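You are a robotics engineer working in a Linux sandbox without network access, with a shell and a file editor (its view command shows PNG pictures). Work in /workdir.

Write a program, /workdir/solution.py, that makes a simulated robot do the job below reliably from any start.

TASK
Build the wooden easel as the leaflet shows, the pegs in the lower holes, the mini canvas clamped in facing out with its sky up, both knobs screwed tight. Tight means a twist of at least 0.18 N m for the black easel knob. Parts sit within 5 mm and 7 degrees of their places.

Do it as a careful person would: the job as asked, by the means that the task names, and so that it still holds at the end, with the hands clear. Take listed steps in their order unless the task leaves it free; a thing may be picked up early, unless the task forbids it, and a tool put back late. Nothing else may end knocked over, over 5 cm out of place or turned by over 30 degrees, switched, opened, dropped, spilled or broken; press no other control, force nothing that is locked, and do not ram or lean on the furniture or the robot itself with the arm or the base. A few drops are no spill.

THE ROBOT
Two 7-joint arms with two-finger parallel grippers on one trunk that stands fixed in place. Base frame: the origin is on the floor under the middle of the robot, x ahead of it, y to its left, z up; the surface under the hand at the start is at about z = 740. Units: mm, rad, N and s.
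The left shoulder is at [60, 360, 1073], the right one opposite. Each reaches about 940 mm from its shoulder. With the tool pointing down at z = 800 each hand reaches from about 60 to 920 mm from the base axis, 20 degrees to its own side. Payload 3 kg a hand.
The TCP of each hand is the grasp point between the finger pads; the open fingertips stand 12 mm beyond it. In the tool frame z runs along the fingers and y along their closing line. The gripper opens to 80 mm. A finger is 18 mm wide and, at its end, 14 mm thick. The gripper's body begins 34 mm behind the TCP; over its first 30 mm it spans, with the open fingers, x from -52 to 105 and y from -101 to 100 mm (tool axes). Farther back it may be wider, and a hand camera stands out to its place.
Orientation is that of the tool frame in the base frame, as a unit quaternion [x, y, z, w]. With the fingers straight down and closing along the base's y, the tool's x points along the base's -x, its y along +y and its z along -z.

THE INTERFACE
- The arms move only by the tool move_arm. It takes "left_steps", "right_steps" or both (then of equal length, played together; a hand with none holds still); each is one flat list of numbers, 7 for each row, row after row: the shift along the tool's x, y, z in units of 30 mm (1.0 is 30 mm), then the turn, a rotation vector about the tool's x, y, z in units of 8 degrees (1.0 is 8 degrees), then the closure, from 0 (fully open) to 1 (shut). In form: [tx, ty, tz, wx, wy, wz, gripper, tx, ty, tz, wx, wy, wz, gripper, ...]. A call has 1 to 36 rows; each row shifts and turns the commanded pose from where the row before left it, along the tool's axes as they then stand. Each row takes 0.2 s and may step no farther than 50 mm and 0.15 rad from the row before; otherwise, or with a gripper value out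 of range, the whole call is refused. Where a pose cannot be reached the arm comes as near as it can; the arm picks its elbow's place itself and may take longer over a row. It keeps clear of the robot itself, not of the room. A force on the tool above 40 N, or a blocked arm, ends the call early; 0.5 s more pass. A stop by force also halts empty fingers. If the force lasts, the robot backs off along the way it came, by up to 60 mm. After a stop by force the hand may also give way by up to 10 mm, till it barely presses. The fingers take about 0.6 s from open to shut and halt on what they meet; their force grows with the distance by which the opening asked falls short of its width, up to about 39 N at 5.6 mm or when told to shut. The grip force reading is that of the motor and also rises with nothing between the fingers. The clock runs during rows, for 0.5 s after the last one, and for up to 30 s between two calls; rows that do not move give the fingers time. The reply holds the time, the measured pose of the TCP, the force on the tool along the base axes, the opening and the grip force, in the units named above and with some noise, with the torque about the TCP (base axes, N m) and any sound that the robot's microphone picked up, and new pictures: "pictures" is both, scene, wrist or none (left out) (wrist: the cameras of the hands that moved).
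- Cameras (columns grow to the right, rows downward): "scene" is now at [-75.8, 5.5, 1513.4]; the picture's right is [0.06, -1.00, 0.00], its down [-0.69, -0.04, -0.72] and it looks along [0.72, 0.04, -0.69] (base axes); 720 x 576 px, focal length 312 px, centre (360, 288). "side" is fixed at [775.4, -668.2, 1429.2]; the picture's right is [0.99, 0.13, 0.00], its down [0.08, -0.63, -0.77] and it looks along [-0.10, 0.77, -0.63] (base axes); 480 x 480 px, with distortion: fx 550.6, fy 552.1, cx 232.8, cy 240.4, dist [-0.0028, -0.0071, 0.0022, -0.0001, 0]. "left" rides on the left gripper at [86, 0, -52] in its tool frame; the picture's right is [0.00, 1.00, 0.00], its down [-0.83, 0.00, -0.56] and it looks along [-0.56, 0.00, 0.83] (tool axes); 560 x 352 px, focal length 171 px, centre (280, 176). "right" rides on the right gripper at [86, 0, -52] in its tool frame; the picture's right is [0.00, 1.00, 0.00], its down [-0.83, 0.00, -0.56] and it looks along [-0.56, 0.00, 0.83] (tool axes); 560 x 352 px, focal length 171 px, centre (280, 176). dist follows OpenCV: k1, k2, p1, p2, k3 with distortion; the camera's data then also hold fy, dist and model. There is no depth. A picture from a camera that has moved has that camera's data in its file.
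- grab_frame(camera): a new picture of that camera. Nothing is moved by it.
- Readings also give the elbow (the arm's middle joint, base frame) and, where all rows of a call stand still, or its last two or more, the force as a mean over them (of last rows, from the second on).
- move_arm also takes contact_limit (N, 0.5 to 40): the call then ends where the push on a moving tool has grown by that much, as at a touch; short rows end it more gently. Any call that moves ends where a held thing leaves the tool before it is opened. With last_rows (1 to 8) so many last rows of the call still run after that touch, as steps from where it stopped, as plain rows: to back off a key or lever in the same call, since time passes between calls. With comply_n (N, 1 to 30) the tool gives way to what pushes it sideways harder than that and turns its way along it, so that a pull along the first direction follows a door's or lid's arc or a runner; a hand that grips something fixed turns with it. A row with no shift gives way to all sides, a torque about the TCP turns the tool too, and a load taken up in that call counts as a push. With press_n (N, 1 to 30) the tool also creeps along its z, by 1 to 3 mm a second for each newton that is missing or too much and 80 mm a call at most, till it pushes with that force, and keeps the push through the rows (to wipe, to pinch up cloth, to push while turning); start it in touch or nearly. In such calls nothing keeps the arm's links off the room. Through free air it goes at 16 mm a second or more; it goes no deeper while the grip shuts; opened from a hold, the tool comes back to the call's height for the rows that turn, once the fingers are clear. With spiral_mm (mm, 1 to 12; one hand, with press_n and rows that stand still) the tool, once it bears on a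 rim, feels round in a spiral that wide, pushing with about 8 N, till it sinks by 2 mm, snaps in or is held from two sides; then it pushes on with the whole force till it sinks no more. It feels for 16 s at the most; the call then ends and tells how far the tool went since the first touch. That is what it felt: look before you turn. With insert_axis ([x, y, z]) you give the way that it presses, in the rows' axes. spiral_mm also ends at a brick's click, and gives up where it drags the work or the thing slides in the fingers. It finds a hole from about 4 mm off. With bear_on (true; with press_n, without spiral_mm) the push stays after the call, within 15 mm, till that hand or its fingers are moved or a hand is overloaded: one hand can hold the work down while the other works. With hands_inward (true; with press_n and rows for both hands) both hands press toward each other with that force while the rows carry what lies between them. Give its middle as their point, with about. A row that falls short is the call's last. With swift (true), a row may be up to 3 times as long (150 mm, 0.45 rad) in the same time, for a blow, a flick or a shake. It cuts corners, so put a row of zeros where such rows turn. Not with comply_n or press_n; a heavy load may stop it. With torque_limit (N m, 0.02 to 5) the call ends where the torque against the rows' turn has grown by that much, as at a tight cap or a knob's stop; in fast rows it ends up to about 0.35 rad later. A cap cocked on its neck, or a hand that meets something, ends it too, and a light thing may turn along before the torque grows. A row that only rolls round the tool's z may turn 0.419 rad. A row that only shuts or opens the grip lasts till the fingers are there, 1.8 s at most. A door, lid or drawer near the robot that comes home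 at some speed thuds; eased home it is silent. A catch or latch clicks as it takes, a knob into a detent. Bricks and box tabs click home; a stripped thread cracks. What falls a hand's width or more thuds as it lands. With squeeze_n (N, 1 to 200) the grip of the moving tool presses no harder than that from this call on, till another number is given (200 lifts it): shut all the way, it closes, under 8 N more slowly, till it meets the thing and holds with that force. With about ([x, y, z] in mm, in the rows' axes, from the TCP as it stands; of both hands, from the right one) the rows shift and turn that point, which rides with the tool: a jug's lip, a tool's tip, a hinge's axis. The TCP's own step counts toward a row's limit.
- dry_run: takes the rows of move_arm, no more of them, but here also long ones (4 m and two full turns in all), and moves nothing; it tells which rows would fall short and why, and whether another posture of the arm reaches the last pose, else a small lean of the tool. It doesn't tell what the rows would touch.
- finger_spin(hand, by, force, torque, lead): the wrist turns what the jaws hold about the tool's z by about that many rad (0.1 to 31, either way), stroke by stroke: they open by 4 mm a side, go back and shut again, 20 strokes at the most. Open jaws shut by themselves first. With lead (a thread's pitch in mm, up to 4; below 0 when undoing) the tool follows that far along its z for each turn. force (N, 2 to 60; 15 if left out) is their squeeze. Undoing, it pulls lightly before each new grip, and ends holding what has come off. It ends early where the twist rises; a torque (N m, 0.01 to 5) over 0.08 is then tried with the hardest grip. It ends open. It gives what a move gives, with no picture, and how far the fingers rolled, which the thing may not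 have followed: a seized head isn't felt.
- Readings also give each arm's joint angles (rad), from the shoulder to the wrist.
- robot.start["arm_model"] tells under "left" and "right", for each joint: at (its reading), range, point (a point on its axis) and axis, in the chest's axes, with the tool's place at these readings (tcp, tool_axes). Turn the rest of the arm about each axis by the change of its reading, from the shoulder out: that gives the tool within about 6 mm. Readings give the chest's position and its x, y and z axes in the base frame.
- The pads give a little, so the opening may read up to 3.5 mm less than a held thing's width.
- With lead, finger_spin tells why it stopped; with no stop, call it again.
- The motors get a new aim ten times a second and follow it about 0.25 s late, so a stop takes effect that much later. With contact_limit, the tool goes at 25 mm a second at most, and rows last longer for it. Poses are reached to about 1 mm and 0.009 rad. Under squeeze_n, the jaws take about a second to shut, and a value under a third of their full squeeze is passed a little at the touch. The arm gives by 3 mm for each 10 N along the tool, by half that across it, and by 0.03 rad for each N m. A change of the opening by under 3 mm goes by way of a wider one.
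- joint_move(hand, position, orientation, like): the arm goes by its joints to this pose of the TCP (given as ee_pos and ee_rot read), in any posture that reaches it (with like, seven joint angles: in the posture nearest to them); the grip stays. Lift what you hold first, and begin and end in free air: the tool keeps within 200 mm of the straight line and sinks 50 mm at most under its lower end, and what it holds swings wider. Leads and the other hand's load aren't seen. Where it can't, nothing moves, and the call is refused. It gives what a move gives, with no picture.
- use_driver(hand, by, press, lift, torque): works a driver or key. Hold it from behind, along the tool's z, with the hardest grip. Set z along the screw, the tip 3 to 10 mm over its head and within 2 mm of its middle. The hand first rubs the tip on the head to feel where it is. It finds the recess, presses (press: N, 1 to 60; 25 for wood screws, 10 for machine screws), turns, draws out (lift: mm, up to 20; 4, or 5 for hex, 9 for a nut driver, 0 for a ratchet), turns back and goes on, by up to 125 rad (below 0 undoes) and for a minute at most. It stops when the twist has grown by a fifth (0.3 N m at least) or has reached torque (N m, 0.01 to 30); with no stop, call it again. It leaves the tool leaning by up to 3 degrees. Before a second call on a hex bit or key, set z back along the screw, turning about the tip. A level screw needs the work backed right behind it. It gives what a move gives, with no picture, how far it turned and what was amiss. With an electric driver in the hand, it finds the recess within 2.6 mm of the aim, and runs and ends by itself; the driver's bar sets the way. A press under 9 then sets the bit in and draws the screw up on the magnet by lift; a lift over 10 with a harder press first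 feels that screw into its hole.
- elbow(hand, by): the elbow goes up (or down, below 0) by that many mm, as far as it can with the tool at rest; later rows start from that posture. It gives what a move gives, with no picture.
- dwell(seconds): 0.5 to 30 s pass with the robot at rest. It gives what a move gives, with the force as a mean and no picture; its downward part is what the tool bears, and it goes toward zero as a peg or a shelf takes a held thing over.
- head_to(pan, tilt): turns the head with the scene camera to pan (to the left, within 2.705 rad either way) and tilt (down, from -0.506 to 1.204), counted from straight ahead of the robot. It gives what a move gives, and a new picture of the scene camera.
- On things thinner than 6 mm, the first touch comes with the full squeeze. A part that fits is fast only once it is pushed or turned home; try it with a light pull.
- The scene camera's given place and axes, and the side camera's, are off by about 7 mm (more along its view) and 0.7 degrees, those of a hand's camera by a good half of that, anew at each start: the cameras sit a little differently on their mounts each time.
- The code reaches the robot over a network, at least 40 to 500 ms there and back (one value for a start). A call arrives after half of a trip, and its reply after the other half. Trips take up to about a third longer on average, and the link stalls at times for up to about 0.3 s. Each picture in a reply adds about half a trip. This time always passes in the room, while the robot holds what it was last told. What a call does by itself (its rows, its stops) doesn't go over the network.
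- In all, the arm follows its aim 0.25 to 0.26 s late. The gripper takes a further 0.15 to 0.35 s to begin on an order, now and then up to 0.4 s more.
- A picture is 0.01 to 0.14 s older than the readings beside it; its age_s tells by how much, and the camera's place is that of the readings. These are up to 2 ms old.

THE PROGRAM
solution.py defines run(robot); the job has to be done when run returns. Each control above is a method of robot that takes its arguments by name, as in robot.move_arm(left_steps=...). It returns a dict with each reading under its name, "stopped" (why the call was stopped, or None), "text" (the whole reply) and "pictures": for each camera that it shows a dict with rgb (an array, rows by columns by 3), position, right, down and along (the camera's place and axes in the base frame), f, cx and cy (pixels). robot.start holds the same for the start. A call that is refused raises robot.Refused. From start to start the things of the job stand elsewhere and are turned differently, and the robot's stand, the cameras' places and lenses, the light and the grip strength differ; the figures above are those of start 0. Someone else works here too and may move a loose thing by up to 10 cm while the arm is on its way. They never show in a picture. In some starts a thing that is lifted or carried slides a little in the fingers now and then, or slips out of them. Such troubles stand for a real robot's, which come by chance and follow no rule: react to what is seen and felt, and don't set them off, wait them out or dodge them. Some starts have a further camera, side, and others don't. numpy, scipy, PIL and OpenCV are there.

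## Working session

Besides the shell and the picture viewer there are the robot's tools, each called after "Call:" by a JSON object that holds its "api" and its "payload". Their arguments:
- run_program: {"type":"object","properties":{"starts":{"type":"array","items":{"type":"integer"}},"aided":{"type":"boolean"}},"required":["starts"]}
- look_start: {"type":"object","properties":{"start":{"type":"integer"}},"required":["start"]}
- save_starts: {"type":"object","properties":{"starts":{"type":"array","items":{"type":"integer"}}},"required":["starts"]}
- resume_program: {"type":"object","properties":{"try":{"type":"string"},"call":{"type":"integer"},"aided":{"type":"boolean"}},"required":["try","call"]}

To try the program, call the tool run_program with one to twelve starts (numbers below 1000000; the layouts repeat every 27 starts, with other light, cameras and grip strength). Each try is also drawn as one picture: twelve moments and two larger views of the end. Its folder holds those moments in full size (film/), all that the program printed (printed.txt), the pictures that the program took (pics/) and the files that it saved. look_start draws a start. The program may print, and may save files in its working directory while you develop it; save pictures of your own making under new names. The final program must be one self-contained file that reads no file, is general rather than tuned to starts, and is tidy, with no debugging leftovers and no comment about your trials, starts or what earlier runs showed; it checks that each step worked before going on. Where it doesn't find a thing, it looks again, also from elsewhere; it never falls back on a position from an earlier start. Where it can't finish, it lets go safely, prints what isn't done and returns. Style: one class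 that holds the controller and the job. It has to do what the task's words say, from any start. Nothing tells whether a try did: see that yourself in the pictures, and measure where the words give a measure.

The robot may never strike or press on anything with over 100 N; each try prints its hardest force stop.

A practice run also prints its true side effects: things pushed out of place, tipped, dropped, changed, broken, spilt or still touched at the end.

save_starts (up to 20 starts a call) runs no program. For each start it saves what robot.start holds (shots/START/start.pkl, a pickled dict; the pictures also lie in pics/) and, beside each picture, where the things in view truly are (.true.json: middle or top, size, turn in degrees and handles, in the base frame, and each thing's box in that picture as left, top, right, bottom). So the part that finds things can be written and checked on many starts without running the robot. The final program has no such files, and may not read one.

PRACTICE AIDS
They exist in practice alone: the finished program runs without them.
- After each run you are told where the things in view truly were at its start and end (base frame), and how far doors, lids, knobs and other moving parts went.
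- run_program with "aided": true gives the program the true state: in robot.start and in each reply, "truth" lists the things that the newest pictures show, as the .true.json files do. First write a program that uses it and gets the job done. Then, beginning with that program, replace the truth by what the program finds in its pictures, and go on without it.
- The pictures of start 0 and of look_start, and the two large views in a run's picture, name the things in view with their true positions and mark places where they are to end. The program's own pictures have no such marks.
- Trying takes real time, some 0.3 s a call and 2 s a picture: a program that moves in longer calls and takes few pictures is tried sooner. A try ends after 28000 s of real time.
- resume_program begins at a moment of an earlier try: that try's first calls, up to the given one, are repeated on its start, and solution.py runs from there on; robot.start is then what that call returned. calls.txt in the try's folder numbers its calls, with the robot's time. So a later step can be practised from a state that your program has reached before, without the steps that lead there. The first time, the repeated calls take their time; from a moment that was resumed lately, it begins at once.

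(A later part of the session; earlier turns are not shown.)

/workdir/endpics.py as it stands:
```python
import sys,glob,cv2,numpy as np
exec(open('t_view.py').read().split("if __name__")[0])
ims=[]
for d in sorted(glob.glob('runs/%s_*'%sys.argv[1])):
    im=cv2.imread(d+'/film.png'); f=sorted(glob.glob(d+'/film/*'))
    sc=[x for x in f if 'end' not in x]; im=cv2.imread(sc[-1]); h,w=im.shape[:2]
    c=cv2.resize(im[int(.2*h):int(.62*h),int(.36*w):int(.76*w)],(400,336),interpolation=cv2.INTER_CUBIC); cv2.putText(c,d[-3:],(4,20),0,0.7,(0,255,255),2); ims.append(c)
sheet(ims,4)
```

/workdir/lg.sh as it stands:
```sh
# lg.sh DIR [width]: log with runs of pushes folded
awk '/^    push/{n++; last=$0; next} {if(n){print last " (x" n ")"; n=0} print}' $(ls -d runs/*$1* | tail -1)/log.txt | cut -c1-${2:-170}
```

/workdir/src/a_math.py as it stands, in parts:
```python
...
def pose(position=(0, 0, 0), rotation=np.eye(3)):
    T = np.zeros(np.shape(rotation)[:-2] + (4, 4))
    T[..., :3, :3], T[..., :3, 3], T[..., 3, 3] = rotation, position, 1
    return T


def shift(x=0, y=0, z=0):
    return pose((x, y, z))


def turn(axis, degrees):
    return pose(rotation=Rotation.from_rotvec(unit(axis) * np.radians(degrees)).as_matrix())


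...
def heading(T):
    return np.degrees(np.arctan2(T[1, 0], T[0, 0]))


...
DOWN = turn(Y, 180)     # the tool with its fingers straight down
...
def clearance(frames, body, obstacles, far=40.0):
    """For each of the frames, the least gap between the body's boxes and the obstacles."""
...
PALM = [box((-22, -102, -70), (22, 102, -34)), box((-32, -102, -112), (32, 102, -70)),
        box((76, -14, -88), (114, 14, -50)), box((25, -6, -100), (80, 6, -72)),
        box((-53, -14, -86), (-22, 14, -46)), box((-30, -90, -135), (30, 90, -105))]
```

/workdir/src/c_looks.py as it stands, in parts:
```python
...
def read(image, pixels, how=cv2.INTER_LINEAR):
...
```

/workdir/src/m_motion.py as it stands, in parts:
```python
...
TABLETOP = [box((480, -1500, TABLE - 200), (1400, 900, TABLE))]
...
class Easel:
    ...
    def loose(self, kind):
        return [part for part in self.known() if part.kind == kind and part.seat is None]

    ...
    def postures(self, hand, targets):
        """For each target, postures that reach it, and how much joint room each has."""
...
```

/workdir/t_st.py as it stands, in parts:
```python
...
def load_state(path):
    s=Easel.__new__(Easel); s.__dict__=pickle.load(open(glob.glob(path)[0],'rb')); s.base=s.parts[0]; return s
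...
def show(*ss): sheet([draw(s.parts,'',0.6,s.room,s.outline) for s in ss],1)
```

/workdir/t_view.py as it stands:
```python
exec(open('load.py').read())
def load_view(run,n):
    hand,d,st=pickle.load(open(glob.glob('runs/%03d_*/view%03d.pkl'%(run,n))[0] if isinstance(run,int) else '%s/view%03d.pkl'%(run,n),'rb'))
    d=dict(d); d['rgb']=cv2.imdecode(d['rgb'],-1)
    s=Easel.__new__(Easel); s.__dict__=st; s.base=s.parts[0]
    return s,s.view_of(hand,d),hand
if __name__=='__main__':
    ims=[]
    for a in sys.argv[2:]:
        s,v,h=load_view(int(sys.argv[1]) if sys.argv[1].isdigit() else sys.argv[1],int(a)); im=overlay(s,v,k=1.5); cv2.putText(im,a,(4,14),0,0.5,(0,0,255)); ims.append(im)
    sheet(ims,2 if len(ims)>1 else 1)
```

Call:
{"api": "run_program", "payload": {"starts": [224,225,226,247,242,233,227,228,229,230,231,232]}}

```text
start 224: the program ran to its end; ended at 1836 s after 739 calls; force stops 0; side effects: none; picture: runs/044_start224/film.png
truly, at the start (base frame, mm): easel base middle [789.0, -11.0, 770.0], turned 91.0 degrees; easel upright middle [554.0, 37.0, 748.0], turned 86.0 degrees; ledge peg middle [782.0, -196.0, 764.0], turned -122.0 degrees; easel upright middle [621.0, 18.0, 748.0], turned 86.0 degrees; ledge peg middle [632.0, -422.0, 764.0], turned 103.0 degrees; brush trough middle [580.0, 294.0, 747.0], turned -99.0 degrees; canvas ledge middle [678.0, 290.0, 751.0], turned -87.0 degrees; dark canvas clamp middle [768.0, 289.0, 751.0], turned -84.0 degrees; crown rail middle [880.0, 340.0, 746.0], turned -65.0 degrees; mini canvas middle [771.0, -315.0, 815.0], turned -111.0 degrees; black easel knob middle [612.0, -266.0, 782.0], turned -79.0 degrees; black easel knob middle [622.0, -313.0, 782.0],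 turned -79.0 degrees; fittings block middle [608.0, -247.0, 760.0], turned -79.0 degrees; slotted canvas block middle [771.0, -315.0, 757.0], turned -111.0 degrees
truly, at the end (base frame, mm): easel base middle [610.0, -10.0, 770.0], turned -90.0 degrees; easel upright middle [639.0, -70.0, 895.0], turned -90.0 degrees; ledge peg middle [623.0, -69.0, 828.0], turned -92.0 degrees; easel upright middle [639.0, 50.0, 895.0], turned -92.0 degrees; ledge peg middle [623.0, 50.0, 829.0], turned 80.0 degrees; brush trough middle [608.0, -10.0, 806.0], turned -90.0 degrees; canvas ledge middle [621.0, -10.0, 847.0], turned -90.0 degrees; dark canvas clamp middle [644.0, -10.0, 981.0], turned -90.0 degrees; crown rail middle [658.0, -9.0, 1005.0], turned -90.0 degrees; mini canvas middle [625.0, -11.0, 915.0], turned -90.0 degrees; black easel knob middle [660.0, -70.0, 1021.0], turned -74.0 degrees; black easel knob middle [660.0, 50.0, 1021.0], turned -165.0 degrees; black canvas cradle middle [632.0, -517.0, 748.0], turned -90.0 degrees; fittings block middle [608.0, -247.0, 760.0], turned -79.0 degrees; black canvas cradle middle [632.0, -587.0, 748.0], turned -90.0 degrees
Trouble: the upright is not where it was
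The easel is built.

start 225: the program ran to its end; ended at 2164 s after 861 calls; force stops 0; side effects: none; picture: runs/044_start225/film.png
truly, at the start (base frame, mm): easel base middle [777.0, -30.0, 770.0], turned 90.0 degrees; easel upright middle [570.0, 1.0, 748.0], turned 101.0 degrees; ledge peg middle [542.0, -306.0, 764.0], turned 62.0 degrees; easel upright middle [667.0, 20.0, 748.0], turned 91.0 degrees; ledge peg middle [898.0, -75.0, 764.0], turned -118.0 degrees; brush trough middle [592.0, 355.0, 747.0], turned -83.0 degrees; canvas ledge middle [701.0, 336.0, 751.0], turned -83.0 degrees; dark canvas clamp middle [804.0, 207.0, 751.0], turned 79.0 degrees; crown rail middle [836.0, 403.0, 746.0], turned 92.0 degrees; mini canvas middle [852.0, -265.0, 815.0], turned -84.0 degrees; black easel knob middle [640.0, -334.0, 782.0], turned -123.0 degrees; black easel knob middle [614.0, -375.0, 782.0], turned -123.0 degrees; fittings block middle [650.0, -318.0, 760.0], turned -123.0 degrees; black canvas cradle middle [632.0, -517.0, 748.0], turned -90.0 degrees; slotted canvas block middle [852.0, -265.0, 757.0], turned -84.0 degrees
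truly, at the end (base frame, mm): easel base middle [610.0, -12.0, 770.0], turned -90.0 degrees; easel upright middle [639.0, 48.0, 895.0], turned -90.0 degrees; ledge peg middle [623.0, 48.0, 829.0], turned -95.0 degrees; easel upright middle [639.0, -71.0, 895.0], turned -90.0 degrees; ledge peg middle [623.0, -71.0, 829.0], turned 80.0 degrees; brush trough middle [607.0, -12.0, 806.0], turned -90.0 degrees; canvas ledge middle [622.0, -12.0, 847.0], turned -90.0 degrees; dark canvas clamp middle [645.0, -12.0, 981.0], turned -90.0 degrees; crown rail middle [659.0, -12.0, 1005.0], turned -90.0 degrees; mini canvas middle [626.0, -12.0, 915.0], turned -90.0 degrees; black easel knob middle [662.0, 48.0, 1021.0], turned -146.0 degrees; black easel knob middle [661.0, -71.0, 1021.0], turned 86.0 degrees; black canvas cradle middle [632.0, -517.0, 748.0], turned -90.0 degrees; fittings block middle [650.0, -318.0, 760.0], turned -123.0 degrees; black canvas cradle middle [632.0, -587.0, 748.0], turned -90.0 degrees
Trouble: the right hand finds no way
Trouble: the right hand finds no way
Trouble: the upright is not where it was
The easel is built.

start 226: the program ran to its end; ended at 1382 s after 610 calls; force stops 0; side effects: none; picture: runs/044_start226/film.png
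truly, at the start (base frame, mm): easel base middle [783.0, 8.0, 770.0], turned 102.0 degrees; easel upright middle [556.0, 34.0, 748.0], turned 86.0 degrees; ledge peg middle [680.0, -175.0, 764.0], turned 125.0 degrees; easel upright middle [627.0, -35.0, 748.0], turned 87.0 degrees; ledge peg middle [608.0, -251.0, 764.0], turned -133.0 degrees; brush trough middle [580.0, 310.0, 747.0], turned -97.0 degrees; canvas ledge middle [677.0, 282.0, 751.0], turned -88.0 degrees; dark canvas clamp middle [765.0, 300.0, 751.0], turned -81.0 degrees; crown rail middle [858.0, 284.0, 746.0], turned -83.0 degrees; mini canvas middle [810.0, -310.0, 815.0], turned -65.0 degrees; black easel knob middle [672.0, -313.0, 782.0], turned -99.0 degrees; black easel knob middle [664.0, -361.0, 782.0], turned -99.0 degrees; fittings block middle [675.0, -294.0, 760.0], turned -99.0 degrees; black canvas cradle middle [632.0, -517.0, 748.0], turned -90.0 degrees; slotted canvas block middle [810.0, -310.0, 757.0], turned -65.0 degrees; black canvas cradle middle [632.0, -587.0, 748.0], turned -90.0 degrees
truly, at the end (base frame, mm): easel base middle [609.0, -8.0, 770.0], turned -90.0 degrees; easel upright middle [638.0, -68.0, 895.0], turned -90.0 degrees; ledge peg middle [622.0, 52.0, 829.0], turned -99.0 degrees; easel upright middle [639.0, 52.0, 895.0], turned -91.0 degrees; ledge peg middle [622.0, -68.0, 829.0], turned 81.0 degrees; brush trough middle [607.0, -8.0, 806.0], turned -90.0 degrees; canvas ledge middle [621.0, -8.0, 847.0], turned -90.0 degrees; dark canvas clamp middle [644.0, -9.0, 981.0], turned -90.0 degrees; crown rail middle [658.0, -8.0, 1005.0], turned -90.0 degrees; mini canvas middle [625.0, -8.0, 915.0], turned -90.0 degrees; black easel knob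 middle [660.0, -68.0, 1021.0], turned -96.0 degrees; black easel knob middle [660.0, 51.0, 1021.0], turned 143.0 degrees; black canvas cradle middle [632.0, -517.0, 748.0], turned -90.0 degrees; black canvas cradle middle [632.0, -587.0, 748.0], turned -90.0 degrees; fittings block middle [674.0, -293.0, 760.0], turned -99.0 degrees
The easel is built.

start 247: the program ran to its end; ended at 1454 s after 662 calls; force stops 0; side effects: none; picture: runs/044_start247/film.png
truly, at the start (base frame, mm): easel base middle [754.0, 5.0, 770.0], turned -98.0 degrees; easel upright middle [591.0, 20.0, 748.0], turned 91.0 degrees; ledge peg middle [745.0, -166.0, 764.0], turned -158.0 degrees; easel upright middle [628.0, 0.0, 748.0], turned 90.0 degrees; ledge peg middle [904.0, -90.0, 764.0], turned -46.0 degrees; brush trough middle [589.0, 270.0, 747.0], turned 97.0 degrees; canvas ledge middle [699.0, 293.0, 751.0], turned -86.0 degrees; dark canvas clamp middle [797.0, 282.0, 751.0], turned -83.0 degrees; crown rail middle [904.0, 203.0, 746.0], turned 88.0 degrees; mini canvas middle [864.0, -299.0, 815.0], turned -65.0 degrees; black easel knob middle [649.0, -324.0, 782.0], turned -55.0 degrees; black easel knob middle [676.0, -364.0, 782.0], turned -55.0 degrees; fittings block middle [637.0, -308.0, 760.0], turned -55.0 degrees; slotted canvas block middle [864.0, -299.0, 757.0], turned -65.0 degrees; black canvas cradle middle [632.0, -517.0, 748.0], turned -90.0 degrees
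truly, at the end (base frame, mm): easel base middle [610.0, -7.0, 770.0], turned -90.0 degrees; easel upright middle [639.0, -67.0, 895.0], turned -90.0 degrees; ledge peg middle [622.0, 52.0, 828.0], turned 88.0 degrees; easel upright middle [638.0, 53.0, 895.0], turned -91.0 degrees; ledge peg middle [623.0, -67.0, 829.0], turned 94.0 degrees; brush trough middle [607.0, -8.0, 806.0], turned -90.0 degrees; canvas ledge middle [621.0, -7.0, 847.0], turned -90.0 degrees; dark canvas clamp middle [644.0, -7.0, 981.0], turned -90.0 degrees; crown rail middle [658.0, -6.0, 1005.0], turned -90.0 degrees; mini canvas middle [625.0, -6.0, 915.0], turned -90.0 degrees; black easel knob middle [661.0, -67.0, 1021.0], turned 6.0 degrees; black easel knob middle [660.0, 53.0, 1021.0], turned 11.0 degrees; black canvas cradle middle [632.0, -517.0, 748.0], turned -90.0 degrees; fittings block middle [637.0, -309.0, 760.0], turned -56.0 degrees; black canvas cradle middle [632.0, -587.0, 748.0], turned -90.0 degrees
The easel is built.

start 242: the program ran to its end; ended at 1915 s after 953 calls; force stops 0; side effects: none; picture: runs/044_start242/film.png
truly, at the start (base frame, mm): easel base middle [756.0, 5.0, 770.0], turned -90.0 degrees; easel upright middle [577.0, 71.0, 748.0], turned 92.0 degrees; ledge peg middle [880.0, -46.0, 764.0], turned 88.0 degrees; easel upright middle [642.0, 0.0, 748.0], turned 90.0 degrees; ledge peg middle [527.0, 21.0, 764.0], turned 26.0 degrees; brush trough middle [589.0, 326.0, 747.0], turned -85.0 degrees; canvas ledge middle [686.0, 268.0, 751.0], turned -86.0 degrees; dark canvas clamp middle [773.0, 330.0, 751.0], turned -91.0 degrees; crown rail middle [899.0, 173.0, 746.0], turned -88.0 degrees; mini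 canvas middle [734.0, -252.0, 815.0], turned -97.0 degrees; black easel knob middle [583.0, -330.0, 782.0], turned -79.0 degrees; black easel knob middle [592.0, -377.0, 782.0], turned -79.0 degrees; fittings block middle [579.0, -310.0, 760.0], turned -79.0 degrees; slotted canvas block middle [734.0, -252.0, 757.0], turned -97.0 degrees; black canvas cradle middle [632.0, -517.0, 748.0], turned -90.0 degrees
truly, at the end (base frame, mm): easel base middle [610.0, -10.0, 770.0], turned -90.0 degrees; easel upright middle [637.0, -70.0, 895.0], turned -91.0 degrees; ledge peg middle [621.0, -70.0, 828.0], turned 89.0 degrees; easel upright middle [638.0, 49.0, 895.0], turned -92.0 degrees; ledge peg middle [623.0, 50.0, 829.0], turned -100.0 degrees; brush trough middle [607.0, -10.0, 806.0], turned -90.0 degrees; canvas ledge middle [620.0, -10.0, 847.0], turned -90.0 degrees; dark canvas clamp middle [643.0, -10.0, 981.0], turned -90.0 degrees; crown rail middle [657.0, -11.0, 1006.0], turned -90.0 degrees; mini canvas middle [625.0, -9.0, 915.0], turned -90.0 degrees; black easel knob middle [658.0, -70.0, 1021.0], turned -80.0 degrees; black easel knob middle [659.0, 49.0, 1021.0], turned 129.0 degrees; fittings block middle [579.0, -310.0, 760.0], turned -79.0 degrees; black canvas cradle middle [632.0, -517.0, 748.0], turned -90.0 degrees; black canvas cradle middle [632.0, -587.0, 748.0], turned -90.0 degrees
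Trouble: the canvas does not reach the table
Trouble: no hand gets at the peg
The easel is built.

start 233: the program ran to its end; ended at 1107 s after 659 calls; force stops 0; side effects: none; picture: runs/044_start233/film.png
truly, at the start (base frame, mm): easel base middle [840.0, 165.0, 770.0], turned -4.0 degrees; easel upright middle [631.0, 154.0, 748.0], turned 93.0 degrees; ledge peg middle [769.0, -220.0, 764.0], turned -69.0 degrees; easel upright middle [685.0, 111.0, 748.0], turned 87.0 degrees; ledge peg middle [699.0, -56.0, 764.0], turned -39.0 degrees; brush trough middle [640.0, 439.0, 747.0], turned -85.0 degrees; canvas ledge middle [740.0, 375.0, 751.0], turned -90.0 degrees; dark canvas clamp middle [816.0, 352.0, 751.0], turned -87.0 degrees; crown rail middle [940.0, 396.0, 746.0], turned -102.0 degrees; mini canvas middle [892.0, -176.0, 815.0], turned -96.0 degrees; black easel knob middle [627.0, -222.0, 782.0], turned -104.0 degrees; black easel knob middle [615.0, -269.0, 782.0], turned -104.0 degrees; fittings block middle [632.0, -203.0, 760.0], turned -104.0 degrees; black canvas cradle middle [682.0, -417.0, 748.0], turned -90.0 degrees; slotted canvas block middle [892.0, -176.0, 757.0], turned -96.0 degrees
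truly, at the end (base frame, mm): easel base middle [649.0, 29.0, 770.0], turned -90.0 degrees; easel upright middle [679.0, 89.0, 895.0], turned -90.0 degrees; ledge peg middle [662.0, 88.0, 828.0], turned 94.0 degrees; easel upright middle [677.0, -31.0, 895.0], turned -90.0 degrees; ledge peg middle [662.0, -31.0, 828.0], turned 97.0 degrees; brush trough middle [647.0, 29.0, 806.0], turned -90.0 degrees; canvas ledge middle [661.0, 29.0, 847.0], turned -90.0 degrees; dark canvas clamp middle [683.0, 28.0, 981.0], turned -92.0 degrees; crown rail middle [959.0, 473.0, 746.0], turned -100.0 degrees; mini canvas middle [665.0, 28.0, 915.0], turned -91.0 degrees; black easel knob middle [627.0, -222.0, 782.0], turned -104.0 degrees; black easel knob middle [615.0, -269.0, 782.0], turned -104.0 degrees; black canvas cradle middle [682.0, -417.0, 748.0], turned -90.0 degrees; black canvas cradle middle [682.0, -487.0, 748.0], turned -90.0 degrees; long molding middle [645.0, -643.0, 757.0], turned -90.0 degrees; fittings block middle [632.0, -203.0, 760.0], turned -104.0 degrees
Trouble: the crown is not where it was
Trouble: no hand gets at the crown
Trouble: no hand gets at the crown
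Trouble: no hand gets at the crown
Trouble: no hand gets at the crown
Trouble: no hand gets at the crown
Not done: fitting the crown, fitting the knob, pushing the pegs home, fitting the knob, centring the canvas, pushing the pegs home, the last look

start 227: the program ran to its end; ended at 1440 s after 628 calls; force stops 0; side effects: none; picture: runs/044_start227/film.png
truly, at the start (base frame, mm): easel base middle [755.0, 33.0, 770.0], turned 90.0 degrees; easel upright middle [541.0, 56.0, 748.0], turned 92.0 degrees; ledge peg middle [649.0, -367.0, 764.0], turned -11.0 degrees; easel upright middle [594.0, 14.0, 748.0], turned 97.0 degrees; ledge peg middle [774.0, -192.0, 764.0], turned -20.0 degrees; brush trough middle [587.0, 328.0, 747.0], turned -88.0 degrees; canvas ledge middle [681.0, 320.0, 751.0], turned 93.0 degrees; dark canvas clamp middle [796.0, 295.0, 751.0], turned -88.0 degrees; crown rail middle [883.0, 313.0, 746.0], turned -78.0 degrees; mini canvas middle [754.0, -307.0, 815.0], turned -92.0 degrees; black easel knob middle [598.0, -254.0, 782.0], turned -118.0 degrees; black easel knob middle [575.0, -297.0, 782.0], turned -118.0 degrees; fittings block middle [608.0, -237.0, 760.0], turned -118.0 degrees; slotted canvas block middle [754.0, -307.0, 757.0], turned -92.0 degrees; black canvas cradle middle [632.0, -517.0, 748.0], turned -90.0 degrees; black canvas cradle middle [632.0, -587.0, 748.0], turned -90.0 degrees
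truly, at the end (base frame, mm): easel base middle [610.0, -12.0, 770.0], turned -90.0 degrees; easel upright middle [638.0, 48.0, 895.0], turned -92.0 degrees; ledge peg middle [623.0, 48.0, 829.0], turned 113.0 degrees; easel upright middle [639.0, -72.0, 895.0], turned -90.0 degrees; ledge peg middle [623.0, -71.0, 828.0], turned -66.0 degrees; brush trough middle [608.0, -12.0, 806.0], turned -90.0 degrees; canvas ledge middle [621.0, -12.0, 847.0], turned -90.0 degrees; dark canvas clamp middle [643.0, -12.0, 981.0], turned -90.0 degrees; crown rail middle [657.0, -12.0, 1006.0], turned 90.0 degrees; mini canvas middle [625.0, -12.0, 915.0], turned -90.0 degrees; black easel knob middle [659.0, 48.0, 1021.0], turned 93.0 degrees; black easel knob middle [659.0, -71.0, 1021.0], turned -86.0 degrees; black canvas cradle middle [632.0, -517.0, 748.0], turned -90.0 degrees; fittings block middle [608.0, -237.0, 760.0], turned -118.0 degrees; black canvas cradle middle [632.0, -587.0, 748.0], turned -90.0 degrees
The easel is built.

start 228: the program ran to its end; ended at 1635 s after 727 calls; force stops 0; side effects: none; picture: runs/044_start228/film.png
truly, at the start (base frame, mm): easel base middle [747.0, -2.0, 770.0], turned -97.0 degrees; easel upright middle [589.0, -17.0, 748.0], turned 89.0 degrees; ledge peg middle [734.0, -423.0, 764.0], turned 47.0 degrees; easel upright middle [628.0, 0.0, 748.0], turned 90.0 degrees; ledge peg middle [556.0, -461.0, 764.0], turned -54.0 degrees; brush trough middle [567.0, 271.0, 747.0], turned -89.0 degrees; canvas ledge middle [684.0, 314.0, 751.0], turned -95.0 degrees; dark canvas clamp middle [781.0, 330.0, 751.0], turned -97.0 degrees; crown rail middle [898.0, 240.0, 746.0], turned -124.0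 degrees; mini canvas middle [744.0, -246.0, 815.0], turned -115.0 degrees; black easel knob middle [613.0, -290.0, 782.0], turned -106.0 degrees; black easel knob middle [600.0, -336.0, 782.0], turned -106.0 degrees; fittings block middle [619.0, -271.0, 760.0], turned -106.0 degrees; slotted canvas block middle [744.0, -246.0, 757.0], turned -115.0 degrees
truly, at the end (base frame, mm): easel base middle [610.0, -8.0, 770.0], turned -90.0 degrees; easel upright middle [638.0, 52.0, 895.0], turned -91.0 degrees; ledge peg middle [623.0, -68.0, 828.0], turned -87.0 degrees; easel upright middle [639.0, -67.0, 895.0], turned -90.0 degrees; ledge peg middle [623.0, 53.0, 829.0], turned 81.0 degrees; brush trough middle [608.0, -8.0, 806.0], turned -90.0 degrees; canvas ledge middle [621.0, -8.0, 847.0], turned -90.0 degrees; dark canvas clamp middle [643.0, -8.0, 981.0], turned -90.0 degrees; crown rail middle [658.0, -8.0, 1006.0], turned 90.0 degrees; mini canvas middle [625.0, -7.0, 915.0], turned -90.0 degrees; black easel knob middle [659.0, -67.0, 1021.0], turned -103.0 degrees; black easel knob middle [659.0, 52.0, 1021.0], turned -45.0 degrees; black canvas cradle middle [632.0, -517.0, 748.0], turned -90.0 degrees; fittings block middle [619.0, -272.0, 760.0], turned -106.0 degrees; black canvas cradle middle [632.0, -587.0, 748.0], turned -90.0 degrees
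Trouble: the upright is not where it was
Trouble: the ledge slipped out of the fingers
Trouble: the crown slipped out of the fingers
The easel is built.

start 229: the program ran to its end; ended at 2045 s after 1028 calls; force stops 0; side effects: none; picture: runs/044_start229/film.png
truly, at the start (base frame, mm): easel base middle [773.0, -38.0, 770.0], turned 91.0 degrees; easel upright middle [543.0, 10.0, 748.0], turned 86.0 degrees; ledge peg middle [707.0, -208.0, 764.0], turned 70.0 degrees; easel upright middle [630.0, -10.0, 748.0], turned 94.0 degrees; ledge peg middle [900.0, -312.0, 764.0], turned 25.0 degrees; brush trough middle [583.0, 332.0, 747.0], turned -98.0 degrees; canvas ledge middle [699.0, 274.0, 751.0], turned -86.0 degrees; dark canvas clamp middle [791.0, 208.0, 751.0], turned -90.0 degrees; crown rail middle [867.0, 379.0, 746.0], turned -144.0 degrees; mini canvas middle [800.0, -275.0, 815.0], turned -90.0 degrees; black easel knob middle [610.0, -330.0, 782.0], turned -85.0 degrees; black easel knob middle [614.0, -377.0, 782.0], turned -85.0 degrees; fittings block middle [608.0, -310.0, 760.0], turned -85.0 degrees; slotted canvas block middle [800.0, -275.0, 757.0], turned -90.0 degrees; black canvas cradle middle [632.0, -517.0, 748.0], turned -90.0 degrees
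truly, at the end (base frame, mm): easel base middle [609.0, -10.0, 770.0], turned -90.0 degrees; easel upright middle [637.0, -70.0, 895.0], turned 91.0 degrees; ledge peg middle [621.0, -70.0, 828.0], turned -93.0 degrees; easel upright middle [637.0, 50.0, 895.0], turned 88.0 degrees; ledge peg middle [621.0, 50.0, 829.0], turned 64.0 degrees; brush trough middle [606.0, -10.0, 806.0], turned -90.0 degrees; canvas ledge middle [619.0, -10.0, 847.0], turned -90.0 degrees; dark canvas clamp middle [641.0, -10.0, 981.0], turned -90.0 degrees; crown rail middle [655.0, -10.0, 1006.0], turned 90.0 degrees; mini canvas middle [623.0, -10.0, 915.0], turned -90.0 degrees; black easel knob middle [657.0, -69.0, 1022.0], turned -110.0 degrees; black easel knob middle [657.0, 50.0, 1022.0], turned 130.0 degrees; fittings block middle [608.0, -310.0, 760.0], turned -85.0 degrees; black canvas cradle middle [632.0, -517.0, 748.0], turned -90.0 degrees; black canvas cradle middle [632.0, -587.0, 748.0], turned -90.0 degrees
Trouble: the upright slipped out of the fingers
Trouble: the upright is not where it was
Trouble: the upright slipped out of the fingers
Trouble: the upright slipped out of the fingers
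Trouble: the upright slipped out of the fingers
Trouble: the upright slipped out of the fingers
Trouble: the upright slipped out of the fingers
The easel is built.

start 230: the program ran to its end; ended at 1560 s after 712 calls; force stops 0; side effects: none; picture: runs/044_start230/film.png
truly, at the start (base frame, mm): easel base middle [755.0, 12.0, 770.0], turned -88.0 degrees; easel upright middle [542.0, -37.0, 748.0], turned 92.0 degrees; ledge peg middle [665.0, -316.0, 764.0], turned -31.0 degrees; easel upright middle [614.0, -6.0, 748.0], turned 101.0 degrees; ledge peg middle [902.0, -288.0, 764.0], turned 152.0 degrees; brush trough middle [589.0, 285.0, 747.0], turned -98.0 degrees; canvas ledge middle [691.0, 264.0, 751.0], turned -95.0 degrees; dark canvas clamp middle [778.0, 270.0, 751.0], turned -90.0 degrees; crown rail middle [916.0, 301.0, 746.0], turned -21.0 degrees; mini canvas middle [783.0, -240.0, 815.0], turned -82.0 degrees; black easel knob middle [607.0, -295.0, 782.0], turned -83.0 degrees; black easel knob middle [613.0, -343.0, 782.0], turned -83.0 degrees; fittings block middle [605.0, -275.0, 760.0], turned -83.0 degrees; slotted canvas block middle [783.0, -240.0, 757.0], turned -82.0 degrees; black canvas cradle middle [632.0, -517.0, 748.0], turned -90.0 degrees
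truly, at the end (base frame, mm): easel base middle [613.0, -11.0, 770.0], turned -89.0 degrees; easel upright middle [641.0, 49.0, 895.0], turned -90.0 degrees; ledge peg middle [627.0, -70.0, 829.0], turned 99.0 degrees; easel upright middle [643.0, -70.0, 895.0], turned -89.0 degrees; ledge peg middle [625.0, 49.0, 829.0], turned -94.0 degrees; brush trough middle [611.0, -11.0, 806.0], turned -89.0 degrees; canvas ledge middle [624.0, -11.0, 847.0], turned -89.0 degrees; dark canvas clamp middle [648.0, -10.0, 981.0], turned -89.0 degrees; crown rail middle [662.0, -9.0, 1005.0], turned -89.0 degrees; mini canvas middle [629.0, -9.0, 915.0], turned -89.0 degrees; black easel knob middle [663.0, 50.0, 1021.0], turned -110.0 degrees; black easel knob middle [665.0, -69.0, 1021.0], turned 72.0 degrees; fittings block middle [604.0, -275.0, 760.0], turned -83.0 degrees; black canvas cradle middle [632.0, -517.0, 748.0], turned -90.0 degrees; black canvas cradle middle [632.0, -587.0, 748.0], turned -90.0 degrees
Trouble: the trough is not where it was
The easel is built.

start 231: the program ran to its end; ended at 1505 s after 708 calls; force stops 0; side effects: none; picture: runs/044_start231/film.png
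truly, at the start (base frame, mm): easel base middle [781.0, -9.0, 770.0], turned -88.0 degrees; easel upright middle [555.0, 28.0, 748.0], turned 82.0 degrees; ledge peg middle [588.0, -162.0, 764.0], turned 164.0 degrees; easel upright middle [664.0, -33.0, 748.0], turned 92.0 degrees; ledge peg middle [748.0, -217.0, 764.0], turned -85.0 degrees; brush trough middle [588.0, 281.0, 747.0], turned 81.0 degrees; canvas ledge middle [694.0, 309.0, 751.0], turned -96.0 degrees; dark canvas clamp middle [800.0, 295.0, 751.0], turned -76.0 degrees; crown rail middle [919.0, 298.0, 746.0], turned -96.0 degrees; mini canvas middle [846.0, -233.0, 815.0], turned -68.0 degrees; black easel knob middle [665.0, -294.0, 782.0], turned -60.0 degrees; black easel knob middle [689.0, -336.0, 782.0], turned -60.0 degrees; fittings block middle [655.0, -277.0, 760.0], turned -60.0 degrees; slotted canvas block middle [846.0, -233.0, 757.0], turned -68.0 degrees
truly, at the end (base frame, mm): easel base middle [611.0, -10.0, 770.0], turned -89.0 degrees; easel upright middle [642.0, -69.0, 895.0], turned -89.0 degrees; ledge peg middle [623.0, 50.0, 829.0], turned -61.0 degrees; easel upright middle [640.0, 50.0, 895.0], turned -89.0 degrees; ledge peg middle [625.0, -69.0, 829.0], turned 92.0 degrees; brush trough middle [609.0, -10.0, 806.0], turned -89.0 degrees; canvas ledge middle [623.0, -10.0, 847.0], turned -89.0 degrees; dark canvas clamp middle [647.0, -9.0, 981.0], turned -89.0 degrees; crown rail middle [661.0, -10.0, 1005.0], turned 91.0 degrees; mini canvas middle [628.0, -10.0, 915.0], turned -89.0 degrees; black easel knob middle [662.0, 51.0, 1021.0], turned -2.0 degrees; black easel knob middle [664.0, -69.0, 1021.0], turned -87.0 degrees; black canvas cradle middle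 [632.0, -517.0, 748.0], turned -90.0 degrees; black canvas cradle middle [632.0, -587.0, 748.0], turned -90.0 degrees; fittings block middle [655.0, -277.0, 760.0], turned -60.0 degrees
Trouble: the clamp slipped out of the fingers
The easel is built.

start 232: the program ran to its end; ended at 1911 s after 810 calls; force stops 0; side effects: none; picture: runs/044_start232/film.png
truly, at the start (base frame, mm): easel base middle [757.0, -29.0, 770.0], turned 89.0 degrees; easel upright middle [560.0, 22.0, 748.0], turned 98.0 degrees; ledge peg middle [686.0, -342.0, 764.0], turned -57.0 degrees; easel upright middle [647.0, 17.0, 748.0], turned 92.0 degrees; ledge peg middle [632.0, -410.0, 764.0], turned 19.0 degrees; brush trough middle [585.0, 274.0, 747.0], turned -79.0 degrees; canvas ledge middle [689.0, 309.0, 751.0], turned -86.0 degrees; dark canvas clamp middle [792.0, 281.0, 751.0], turned -70.0 degrees; crown rail middle [909.0, 352.0, 746.0], turned -115.0 degrees; mini canvas middle [772.0, -312.0, 815.0], turned -77.0 degrees; black easel knob middle [615.0, -309.0, 782.0], turned -88.0 degrees; black easel knob middle [617.0, -357.0, 782.0], turned -88.0 degrees; fittings block middle [614.0, -289.0, 760.0], turned -88.0 degrees; slotted canvas block middle [772.0, -312.0, 757.0], turned -77.0 degrees; black canvas cradle middle [632.0, -517.0, 748.0], turned -90.0 degrees
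truly, at the end (base frame, mm): easel base middle [611.0, -10.0, 770.0], turned -90.0 degrees; easel upright middle [640.0, -70.0, 895.0], turned -90.0 degrees; ledge peg middle [624.0, -69.0, 829.0], turned 93.0 degrees; easel upright middle [641.0, 50.0, 895.0], turned -91.0 degrees; ledge peg middle [625.0, 50.0, 829.0], turned 93.0 degrees; brush trough middle [609.0, -10.0, 806.0], turned -90.0 degrees; canvas ledge middle [623.0, -10.0, 847.0], turned -90.0 degrees; dark canvas clamp middle [646.0, -10.0, 981.0], turned -90.0 degrees; crown rail middle [661.0, -10.0, 1005.0], turned 90.0 degrees; mini canvas middle [628.0, -10.0, 915.0], turned -90.0 degrees; black easel knob middle [663.0, 49.0, 1021.0], turned -112.0 degrees; black easel knob middle [662.0, -70.0, 1021.0], turned 68.0 degrees; fittings block middle [614.0, -289.0, 760.0], turned -87.0 degrees; black canvas cradle middle [632.0, -517.0, 748.0], turned -90.0 degrees; black canvas cradle middle [632.0, -587.0, 748.0], turned -90.0 degrees
Trouble: the upright slipped out of the fingers
Trouble: the trough slipped out of the fingers
Trouble: the trough slipped out of the fingers
The easel is built.
```

```bash
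cd /workdir && for s in 233 225 242; do echo == $s; sh lg.sh 044_start$s 190 | grep -v "^   [a-z]* [0-9.]* " | grep -B4 TROUBLE | head -44; done; ls runs/044_start233 | grep trouble; python endpics.py 044
```

```text
== 233
    push 0.8,-1.9,8.3>-5: 1.0,-2.4,-1.4 F-0.6,0.6,-0.2 (x4)
  inspect v72 m7.9,6.0,8.1,8.6,8.6 base d1.0,0.3 ? clamp d0.8,-2.0,-1.3 ? lean -0.6,-2.2 0.5,-0.1
TAKE c425 t718 crown left press50 >810,471,78
  confirm v73 m0.00 d- NONE
TROUBLE c428  the crown is not where it was @ fit_part>draw_near>relocate>take>take>confirm>confirm
  inspect v84 m8.3,7.4,8.9,4.8,0.6 base d0.4,0.0 ? crown d1.4,-0.3,-4.8 ? lean -0.4,-2.0 0.6,0.2
survey c467 t793 cpu3 views11 room156 -1.4,-0.7,-0.2|-0.0,0.1,-0.1 -1.4,-3.5,-5.8|0.2,0.3,-0.2
TROUBLE c467  no hand gets at the crown @ fit_part
survey c505 t858 cpu2 views11 room174 -1.4,-0.7,-0.2|-0.0,0.1,-0.1 -1.4,-3.5,-5.8|0.2,0.3,-0.2
TROUBLE c505  no hand gets at the crown @ fit_part
survey c542 t919 cpu1 views11 room143 -1.4,-0.7,-0.2|-0.0,0.1,-0.1 -1.4,-3.5,-5.8|0.2,0.3,-0.2
TROUBLE c542  no hand gets at the crown @ fit_part
survey c581 t978 cpu2 views11 room137 -1.4,-0.7,-0.2|-0.0,0.1,-0.1 -1.4,-3.5,-5.8|0.2,0.3,-0.2
TROUBLE c581  no hand gets at the crown @ fit_part
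survey c619 t1044 cpu2 views11 room122 -1.4,-0.7,-0.2|-0.0,0.1,-0.1 -1.4,-3.5,-5.8|0.2,0.3,-0.2
TROUBLE c619  no hand gets at the crown @ fit_part
== 225
  confirm v27 m0.85 d1.5,0.1 ?
TAKE c143 t339 peg right firm40 >600,-240,-45
  confirm v28 m0.75 d1.2,0.0 ?
  held w12.9 f35 -0.4,0.0,0.2|0.0,0.2,0.0
TROUBLE c150  the right hand finds no way @ gather_pegs>reach_past_canvas>put_aside>relocate>carry>travel>go>go
--
survey c199 t465 cpu2 views12 room125 2.3,-0.3,-2.4|0.0,-0.4,-0.3 2.0,1.4,-0.8|0.3,-0.3,-0.3
TAKE c199 t465 peg right firm40 >600,-240,-45
  confirm v42 m0.75 d0.8,0.0 ?
  held w13.2 f35 0.3,0.0,-0.1|0.0,0.2,0.0
TROUBLE c208  the right hand finds no way @ gather_pegs>put_aside>relocate>carry>travel>go>go
--
    push 0.3,1.3,42.9>-8: 0.7,1.1,-0.3 F-0.3,-0.3,0.3 (x1)
  confirm v57 m0.74 d1.4,0.0 ?
TAKE c280 t669 upright left firm0 
  confirm v58 m0.00 d- NONE
TROUBLE c283  the upright is not where it was @ fit_part>take>take>confirm>confirm
== 242
  confirm v29 m0.94 d0.1,0.0 ?
  confirm v30 m0.91 d1.0,0.1 ?
  held w15.5 f32 0.0,0.0,-0.7|0.0,-0.2,0.0
    push -1.0,1.6,44.2>-8: -0.9,-0.9,22.0 F0.1,0.2,0.7 (x1)
TROUBLE c200  the canvas does not reach the table @ gather_pegs>reach_past_canvas>relocate>set_down
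--
   ! c664 the twist at the wrist rose to the torque asked for []
  inspect v107 m9.0,6.1,8.6,8.3,7.4 base d1.4,0.1 ? knob d1.1,-1.0,0.2 ? lean -0.2,-0.6 -1.0,0.4
  inspect v109 m8.8,7.7,8.8,8.6 base d2.3,0.0 ? lean -0.3,0.5 0.2,0.7
  inspect v111 m8.1,4.6,9.1,8.3 base d0.8,0.2 ? lean 1.6,-1.6 -0.9,-1.1
TROUBLE c693  no hand gets at the peg @ press_pegs>press_peg>approach
trouble428.pkl
trouble467.pkl
trouble505.pkl
trouble542.pkl
trouble581.pkl
trouble619.pkl
```

View /workdir/v/a.png

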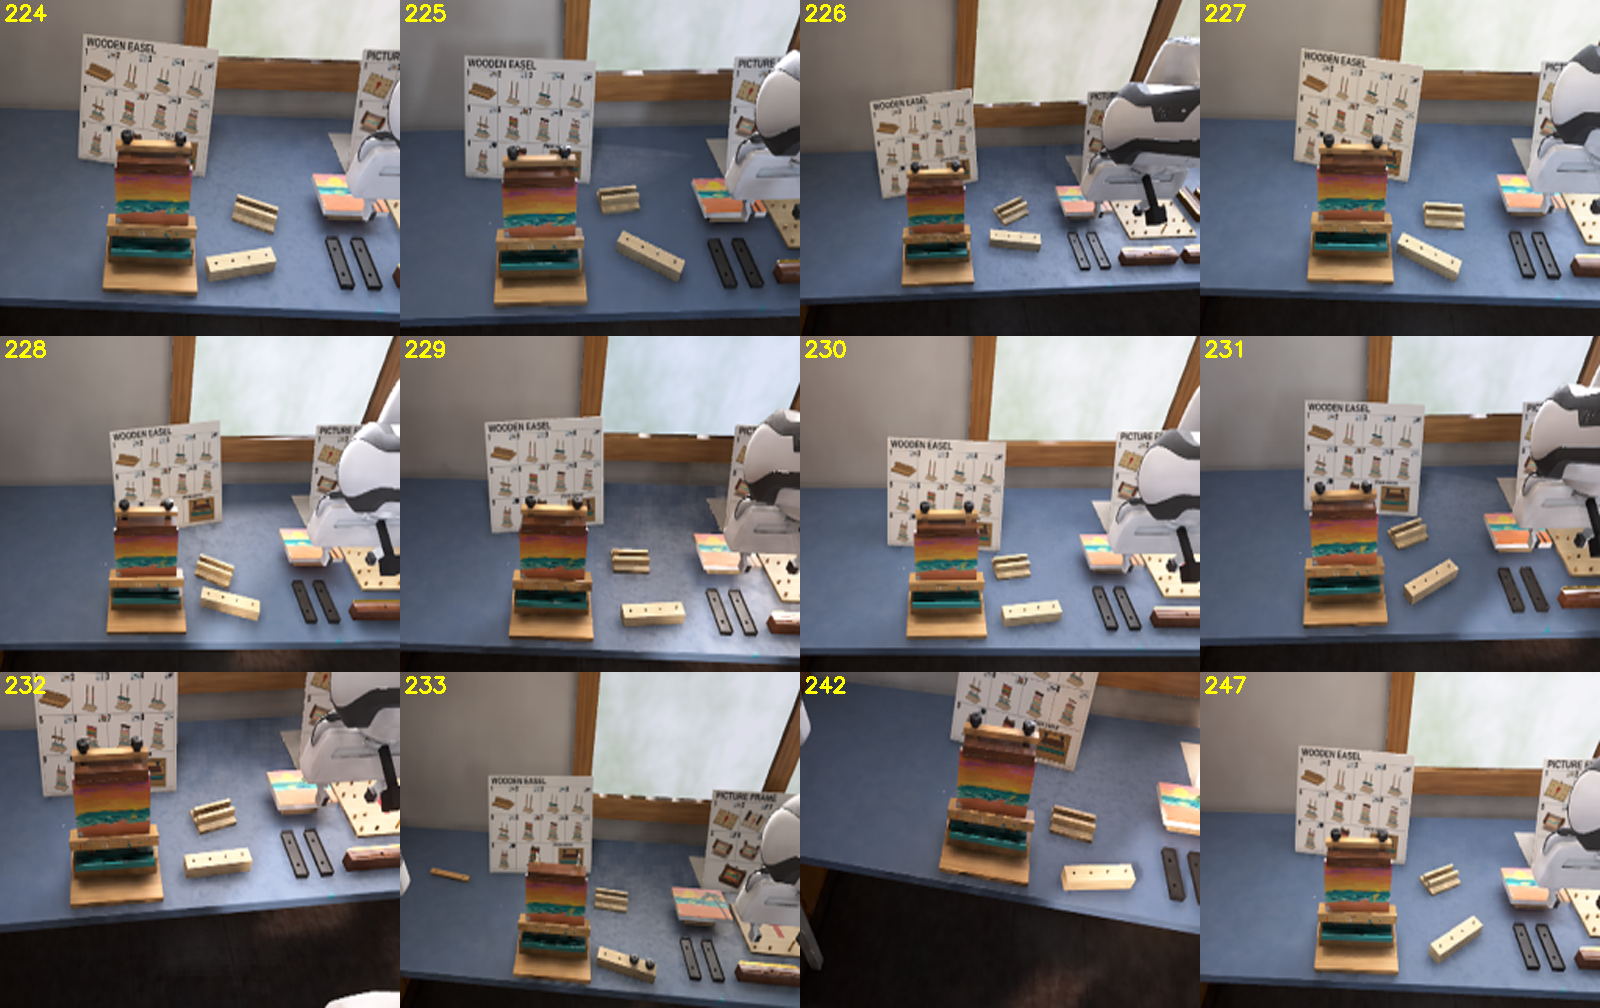

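```bash
cd /workdir && export OMP_NUM_THREADS=1 OPENBLAS_NUM_THREADS=1 && grep -n "PALM" -A6 src/a_math.py | head -40; grep -n "def finger_boxes" -A10 src/a_math.py;  grep -n "def solve" -A28 src/a_math.py; grep -n "def joint_room" -A4 src/a_math.py; cat > t_233.py <<'E'
exec(open('t_st.py').read())
s=load_state('runs/044_start233/trouble467.pkl'); p=s.loose('crown')[0]; print(p.pose[:3,3],heading(p.pose)); show(s)
arm=s.arm['left']; print(arm.points.round(),getattr(arm,'range',None))
for tilt in (0,20,35,50,55,60,70):
  for sg in (1,-1):
    xs=np.arange(850,1050,3.)
    T=np.array([shift(x,400,752)@DOWN@turn(Z,0 if sg<0 else 180)@turn(Y,sg*tilt)@shift(9*sg*(tilt>0),0,-12) for x in xs])
    Q,r=s.postures('left',T); r=r.max(1)
    print(tilt,sg,T[0,:3,2].round(2),'max x',[xs[r>m].max() if (r>m).any() else None for m in(0,0.05,0.15,0.35)],'table',clearance(T[0],PALM,TABLETOP)[0].round(1))
E
python t_233.py
```

```text
242:PALM = [box((-22, -102, -70), (22, 102, -34)), box((-32, -102, -112), (32, 102, -70)),
243-        box((76, -14, -88), (114, 14, -50)), box((25, -6, -100), (80, 6, -72)),
244-        box((-53, -14, -86), (-22, 14, -46)), box((-30, -90, -135), (30, 90, -105))]
232:def finger_boxes(opening):
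233-    boxes = []
234-    for side in (1, -1):
235-        pad = opening / 2
236-        boxes.append(box((-9, side * pad, -6), (9, side * (pad + 14), 12)))
237-        boxes.append(box((-10, side * (pad + 1), -16), (10, side * (pad + 20), -6)))
238-        boxes.append(box((-10.5, side * (pad + 1), -34), (10.5, side * (pad + 26), -16)))
239-    return boxes
240-
241-
242-PALM = [box((-22, -102, -70), (22, 102, -34)), box((-32, -102, -112), (32, 102, -70)),
195:def solve(arm, targets, Q, rounds=40, ease=0.0):
196-    """Damped least squares from the postures Q; ease pulls them away from the joint limits."""
197-    Q = np.array(np.atleast_2d(Q), float)
198-    targets = np.broadcast_to(targets, (len(Q), 4, 4))
199-    low = np.where(np.arange(7) == 3, STRETCHED, arm.low)
200-    middle, span = (low + arm.high) / 2, (arm.high - low) / 2
201-    for i in range(rounds):
202-        tools, points, axes = forward(arm, Q)
203-        error = np.c_[(targets[:, :3, 3] - tools[:, :3, 3]) / 300,
204-                      turn_error(targets[:, :3, :3] @ tools[:, :3, :3].transpose(0, 2, 1))]
205-        reached = np.linalg.norm(error, axis=1) < 1.5e-3
206-        easing = ease and i < rounds - 10
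207-        if reached.all() and not easing:
208-            break
209-        J = np.concatenate([np.cross(axes, tools[:, None, :3, 3] - points) / 300, axes], 2)
210-        pull = -ease * ((Q - middle) / span) ** 3 if easing else 0 * Q
211-        error = error - np.einsum('nij,ni->nj', J, pull)
212-        normal = J.transpose(0, 2, 1) @ J + 1e-3 * np.eye(6)
213-        step = pull + (J @ np.linalg.solve(normal, error[..., None]))[..., 0]
214-        step *= np.minimum(1, 0.4 / (np.abs(step).max(1, keepdims=True) + 1e-9))
215-        Q = np.clip(Q + step, low, arm.high)
216-    return Q, reached
217-
218-
219-def link_spheres(arm, Q):
220-    """Middles (n x m x 3) and radii of spheres that cover the arm up to the flange."""
221-    tools, points, axes = forward(arm, Q)
222-    shoulder, elbow, wrist, across = points[:, 1], points[:, 3], points[:, 5], axes[:, 5]
223-    tcp, z = tools[:, :3, 3], tools[:, :3, 2]
186:def joint_room(arm, Q):
187-    """How far the postures are from the nearest joint limit or from a stretched elbow."""
188-    room = np.minimum(Q - arm.low, arm.high - Q)
189-    return np.minimum(room.min(-1), Q[..., 3] - STRETCHED - 0.15)
190-
[959.6 473.1 740. ] 79.9853756068995
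[[  60.  360. 1073.]
 [  60.  360. 1073.]
 [-125.  384. 1328.]
 [ -59.  375. 1377.]
 [ 323.  322. 1302.]
 [ 323.  322. 1302.]
 [ 410.  310. 1195.]] None
0 1 [ 0.  0. -1.] max x [np.float64(856.0), np.float64(853.0), np.float64(850.0), None] table 40.0
0 -1 [ 0.  0. -1.] max x [np.float64(856.0), np.float64(853.0), np.float64(850.0), None] table 40.0
20 1 [ 0.3  0.  -0.9] max x [np.float64(910.0), np.float64(907.0), np.float64(904.0), np.float64(889.0)] table 40.0
20 -1 [ 0.3  0.  -0.9] max x [np.float64(910.0), np.float64(907.0), np.float64(904.0), np.float64(889.0)] table 34.3
35 1 [ 0.6  0.  -0.8] max x [np.float64(940.0), np.float64(940.0), np.float64(934.0), np.float64(919.0)] table 34.3
35 -1 [ 0.6  0.  -0.8] max x [np.float64(940.0), np.float64(940.0), np.float64(934.0), np.float64(919.0)] table 2.6
50 1 [ 0.8  0.  -0.6] max x [np.float64(952.0), np.float64(949.0), np.float64(943.0), np.float64(922.0)] table 15.6
50 -1 [ 0.8  0.  -0.6] max x [np.float64(952.0), np.float64(949.0), np.float64(946.0), np.float64(925.0)] table -28.6
55 1 [ 0.8  0.  -0.6] max x [np.float64(949.0), np.float64(946.0), np.float64(919.0), np.float64(886.0)] table 9.2
55 -1 [ 0.8  0.  -0.6] max x [np.float64(952.0), np.float64(949.0), np.float64(943.0), np.float64(895.0)] table -38.4
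60 1 [ 0.9  0.  -0.5] max x [np.float64(925.0), np.float64(922.0), np.float64(910.0), None] table 2.9
60 -1 [ 0.9  0.  -0.5] max x [np.float64(925.0), np.float64(922.0), np.float64(916.0), None] table -47.9
70 1 [ 0.9  0.  -0.3] max x [None, None, None, None] table -9.5
70 -1 [ 0.9  0.  -0.3] max x [None, None, None, None] table -65.5
```

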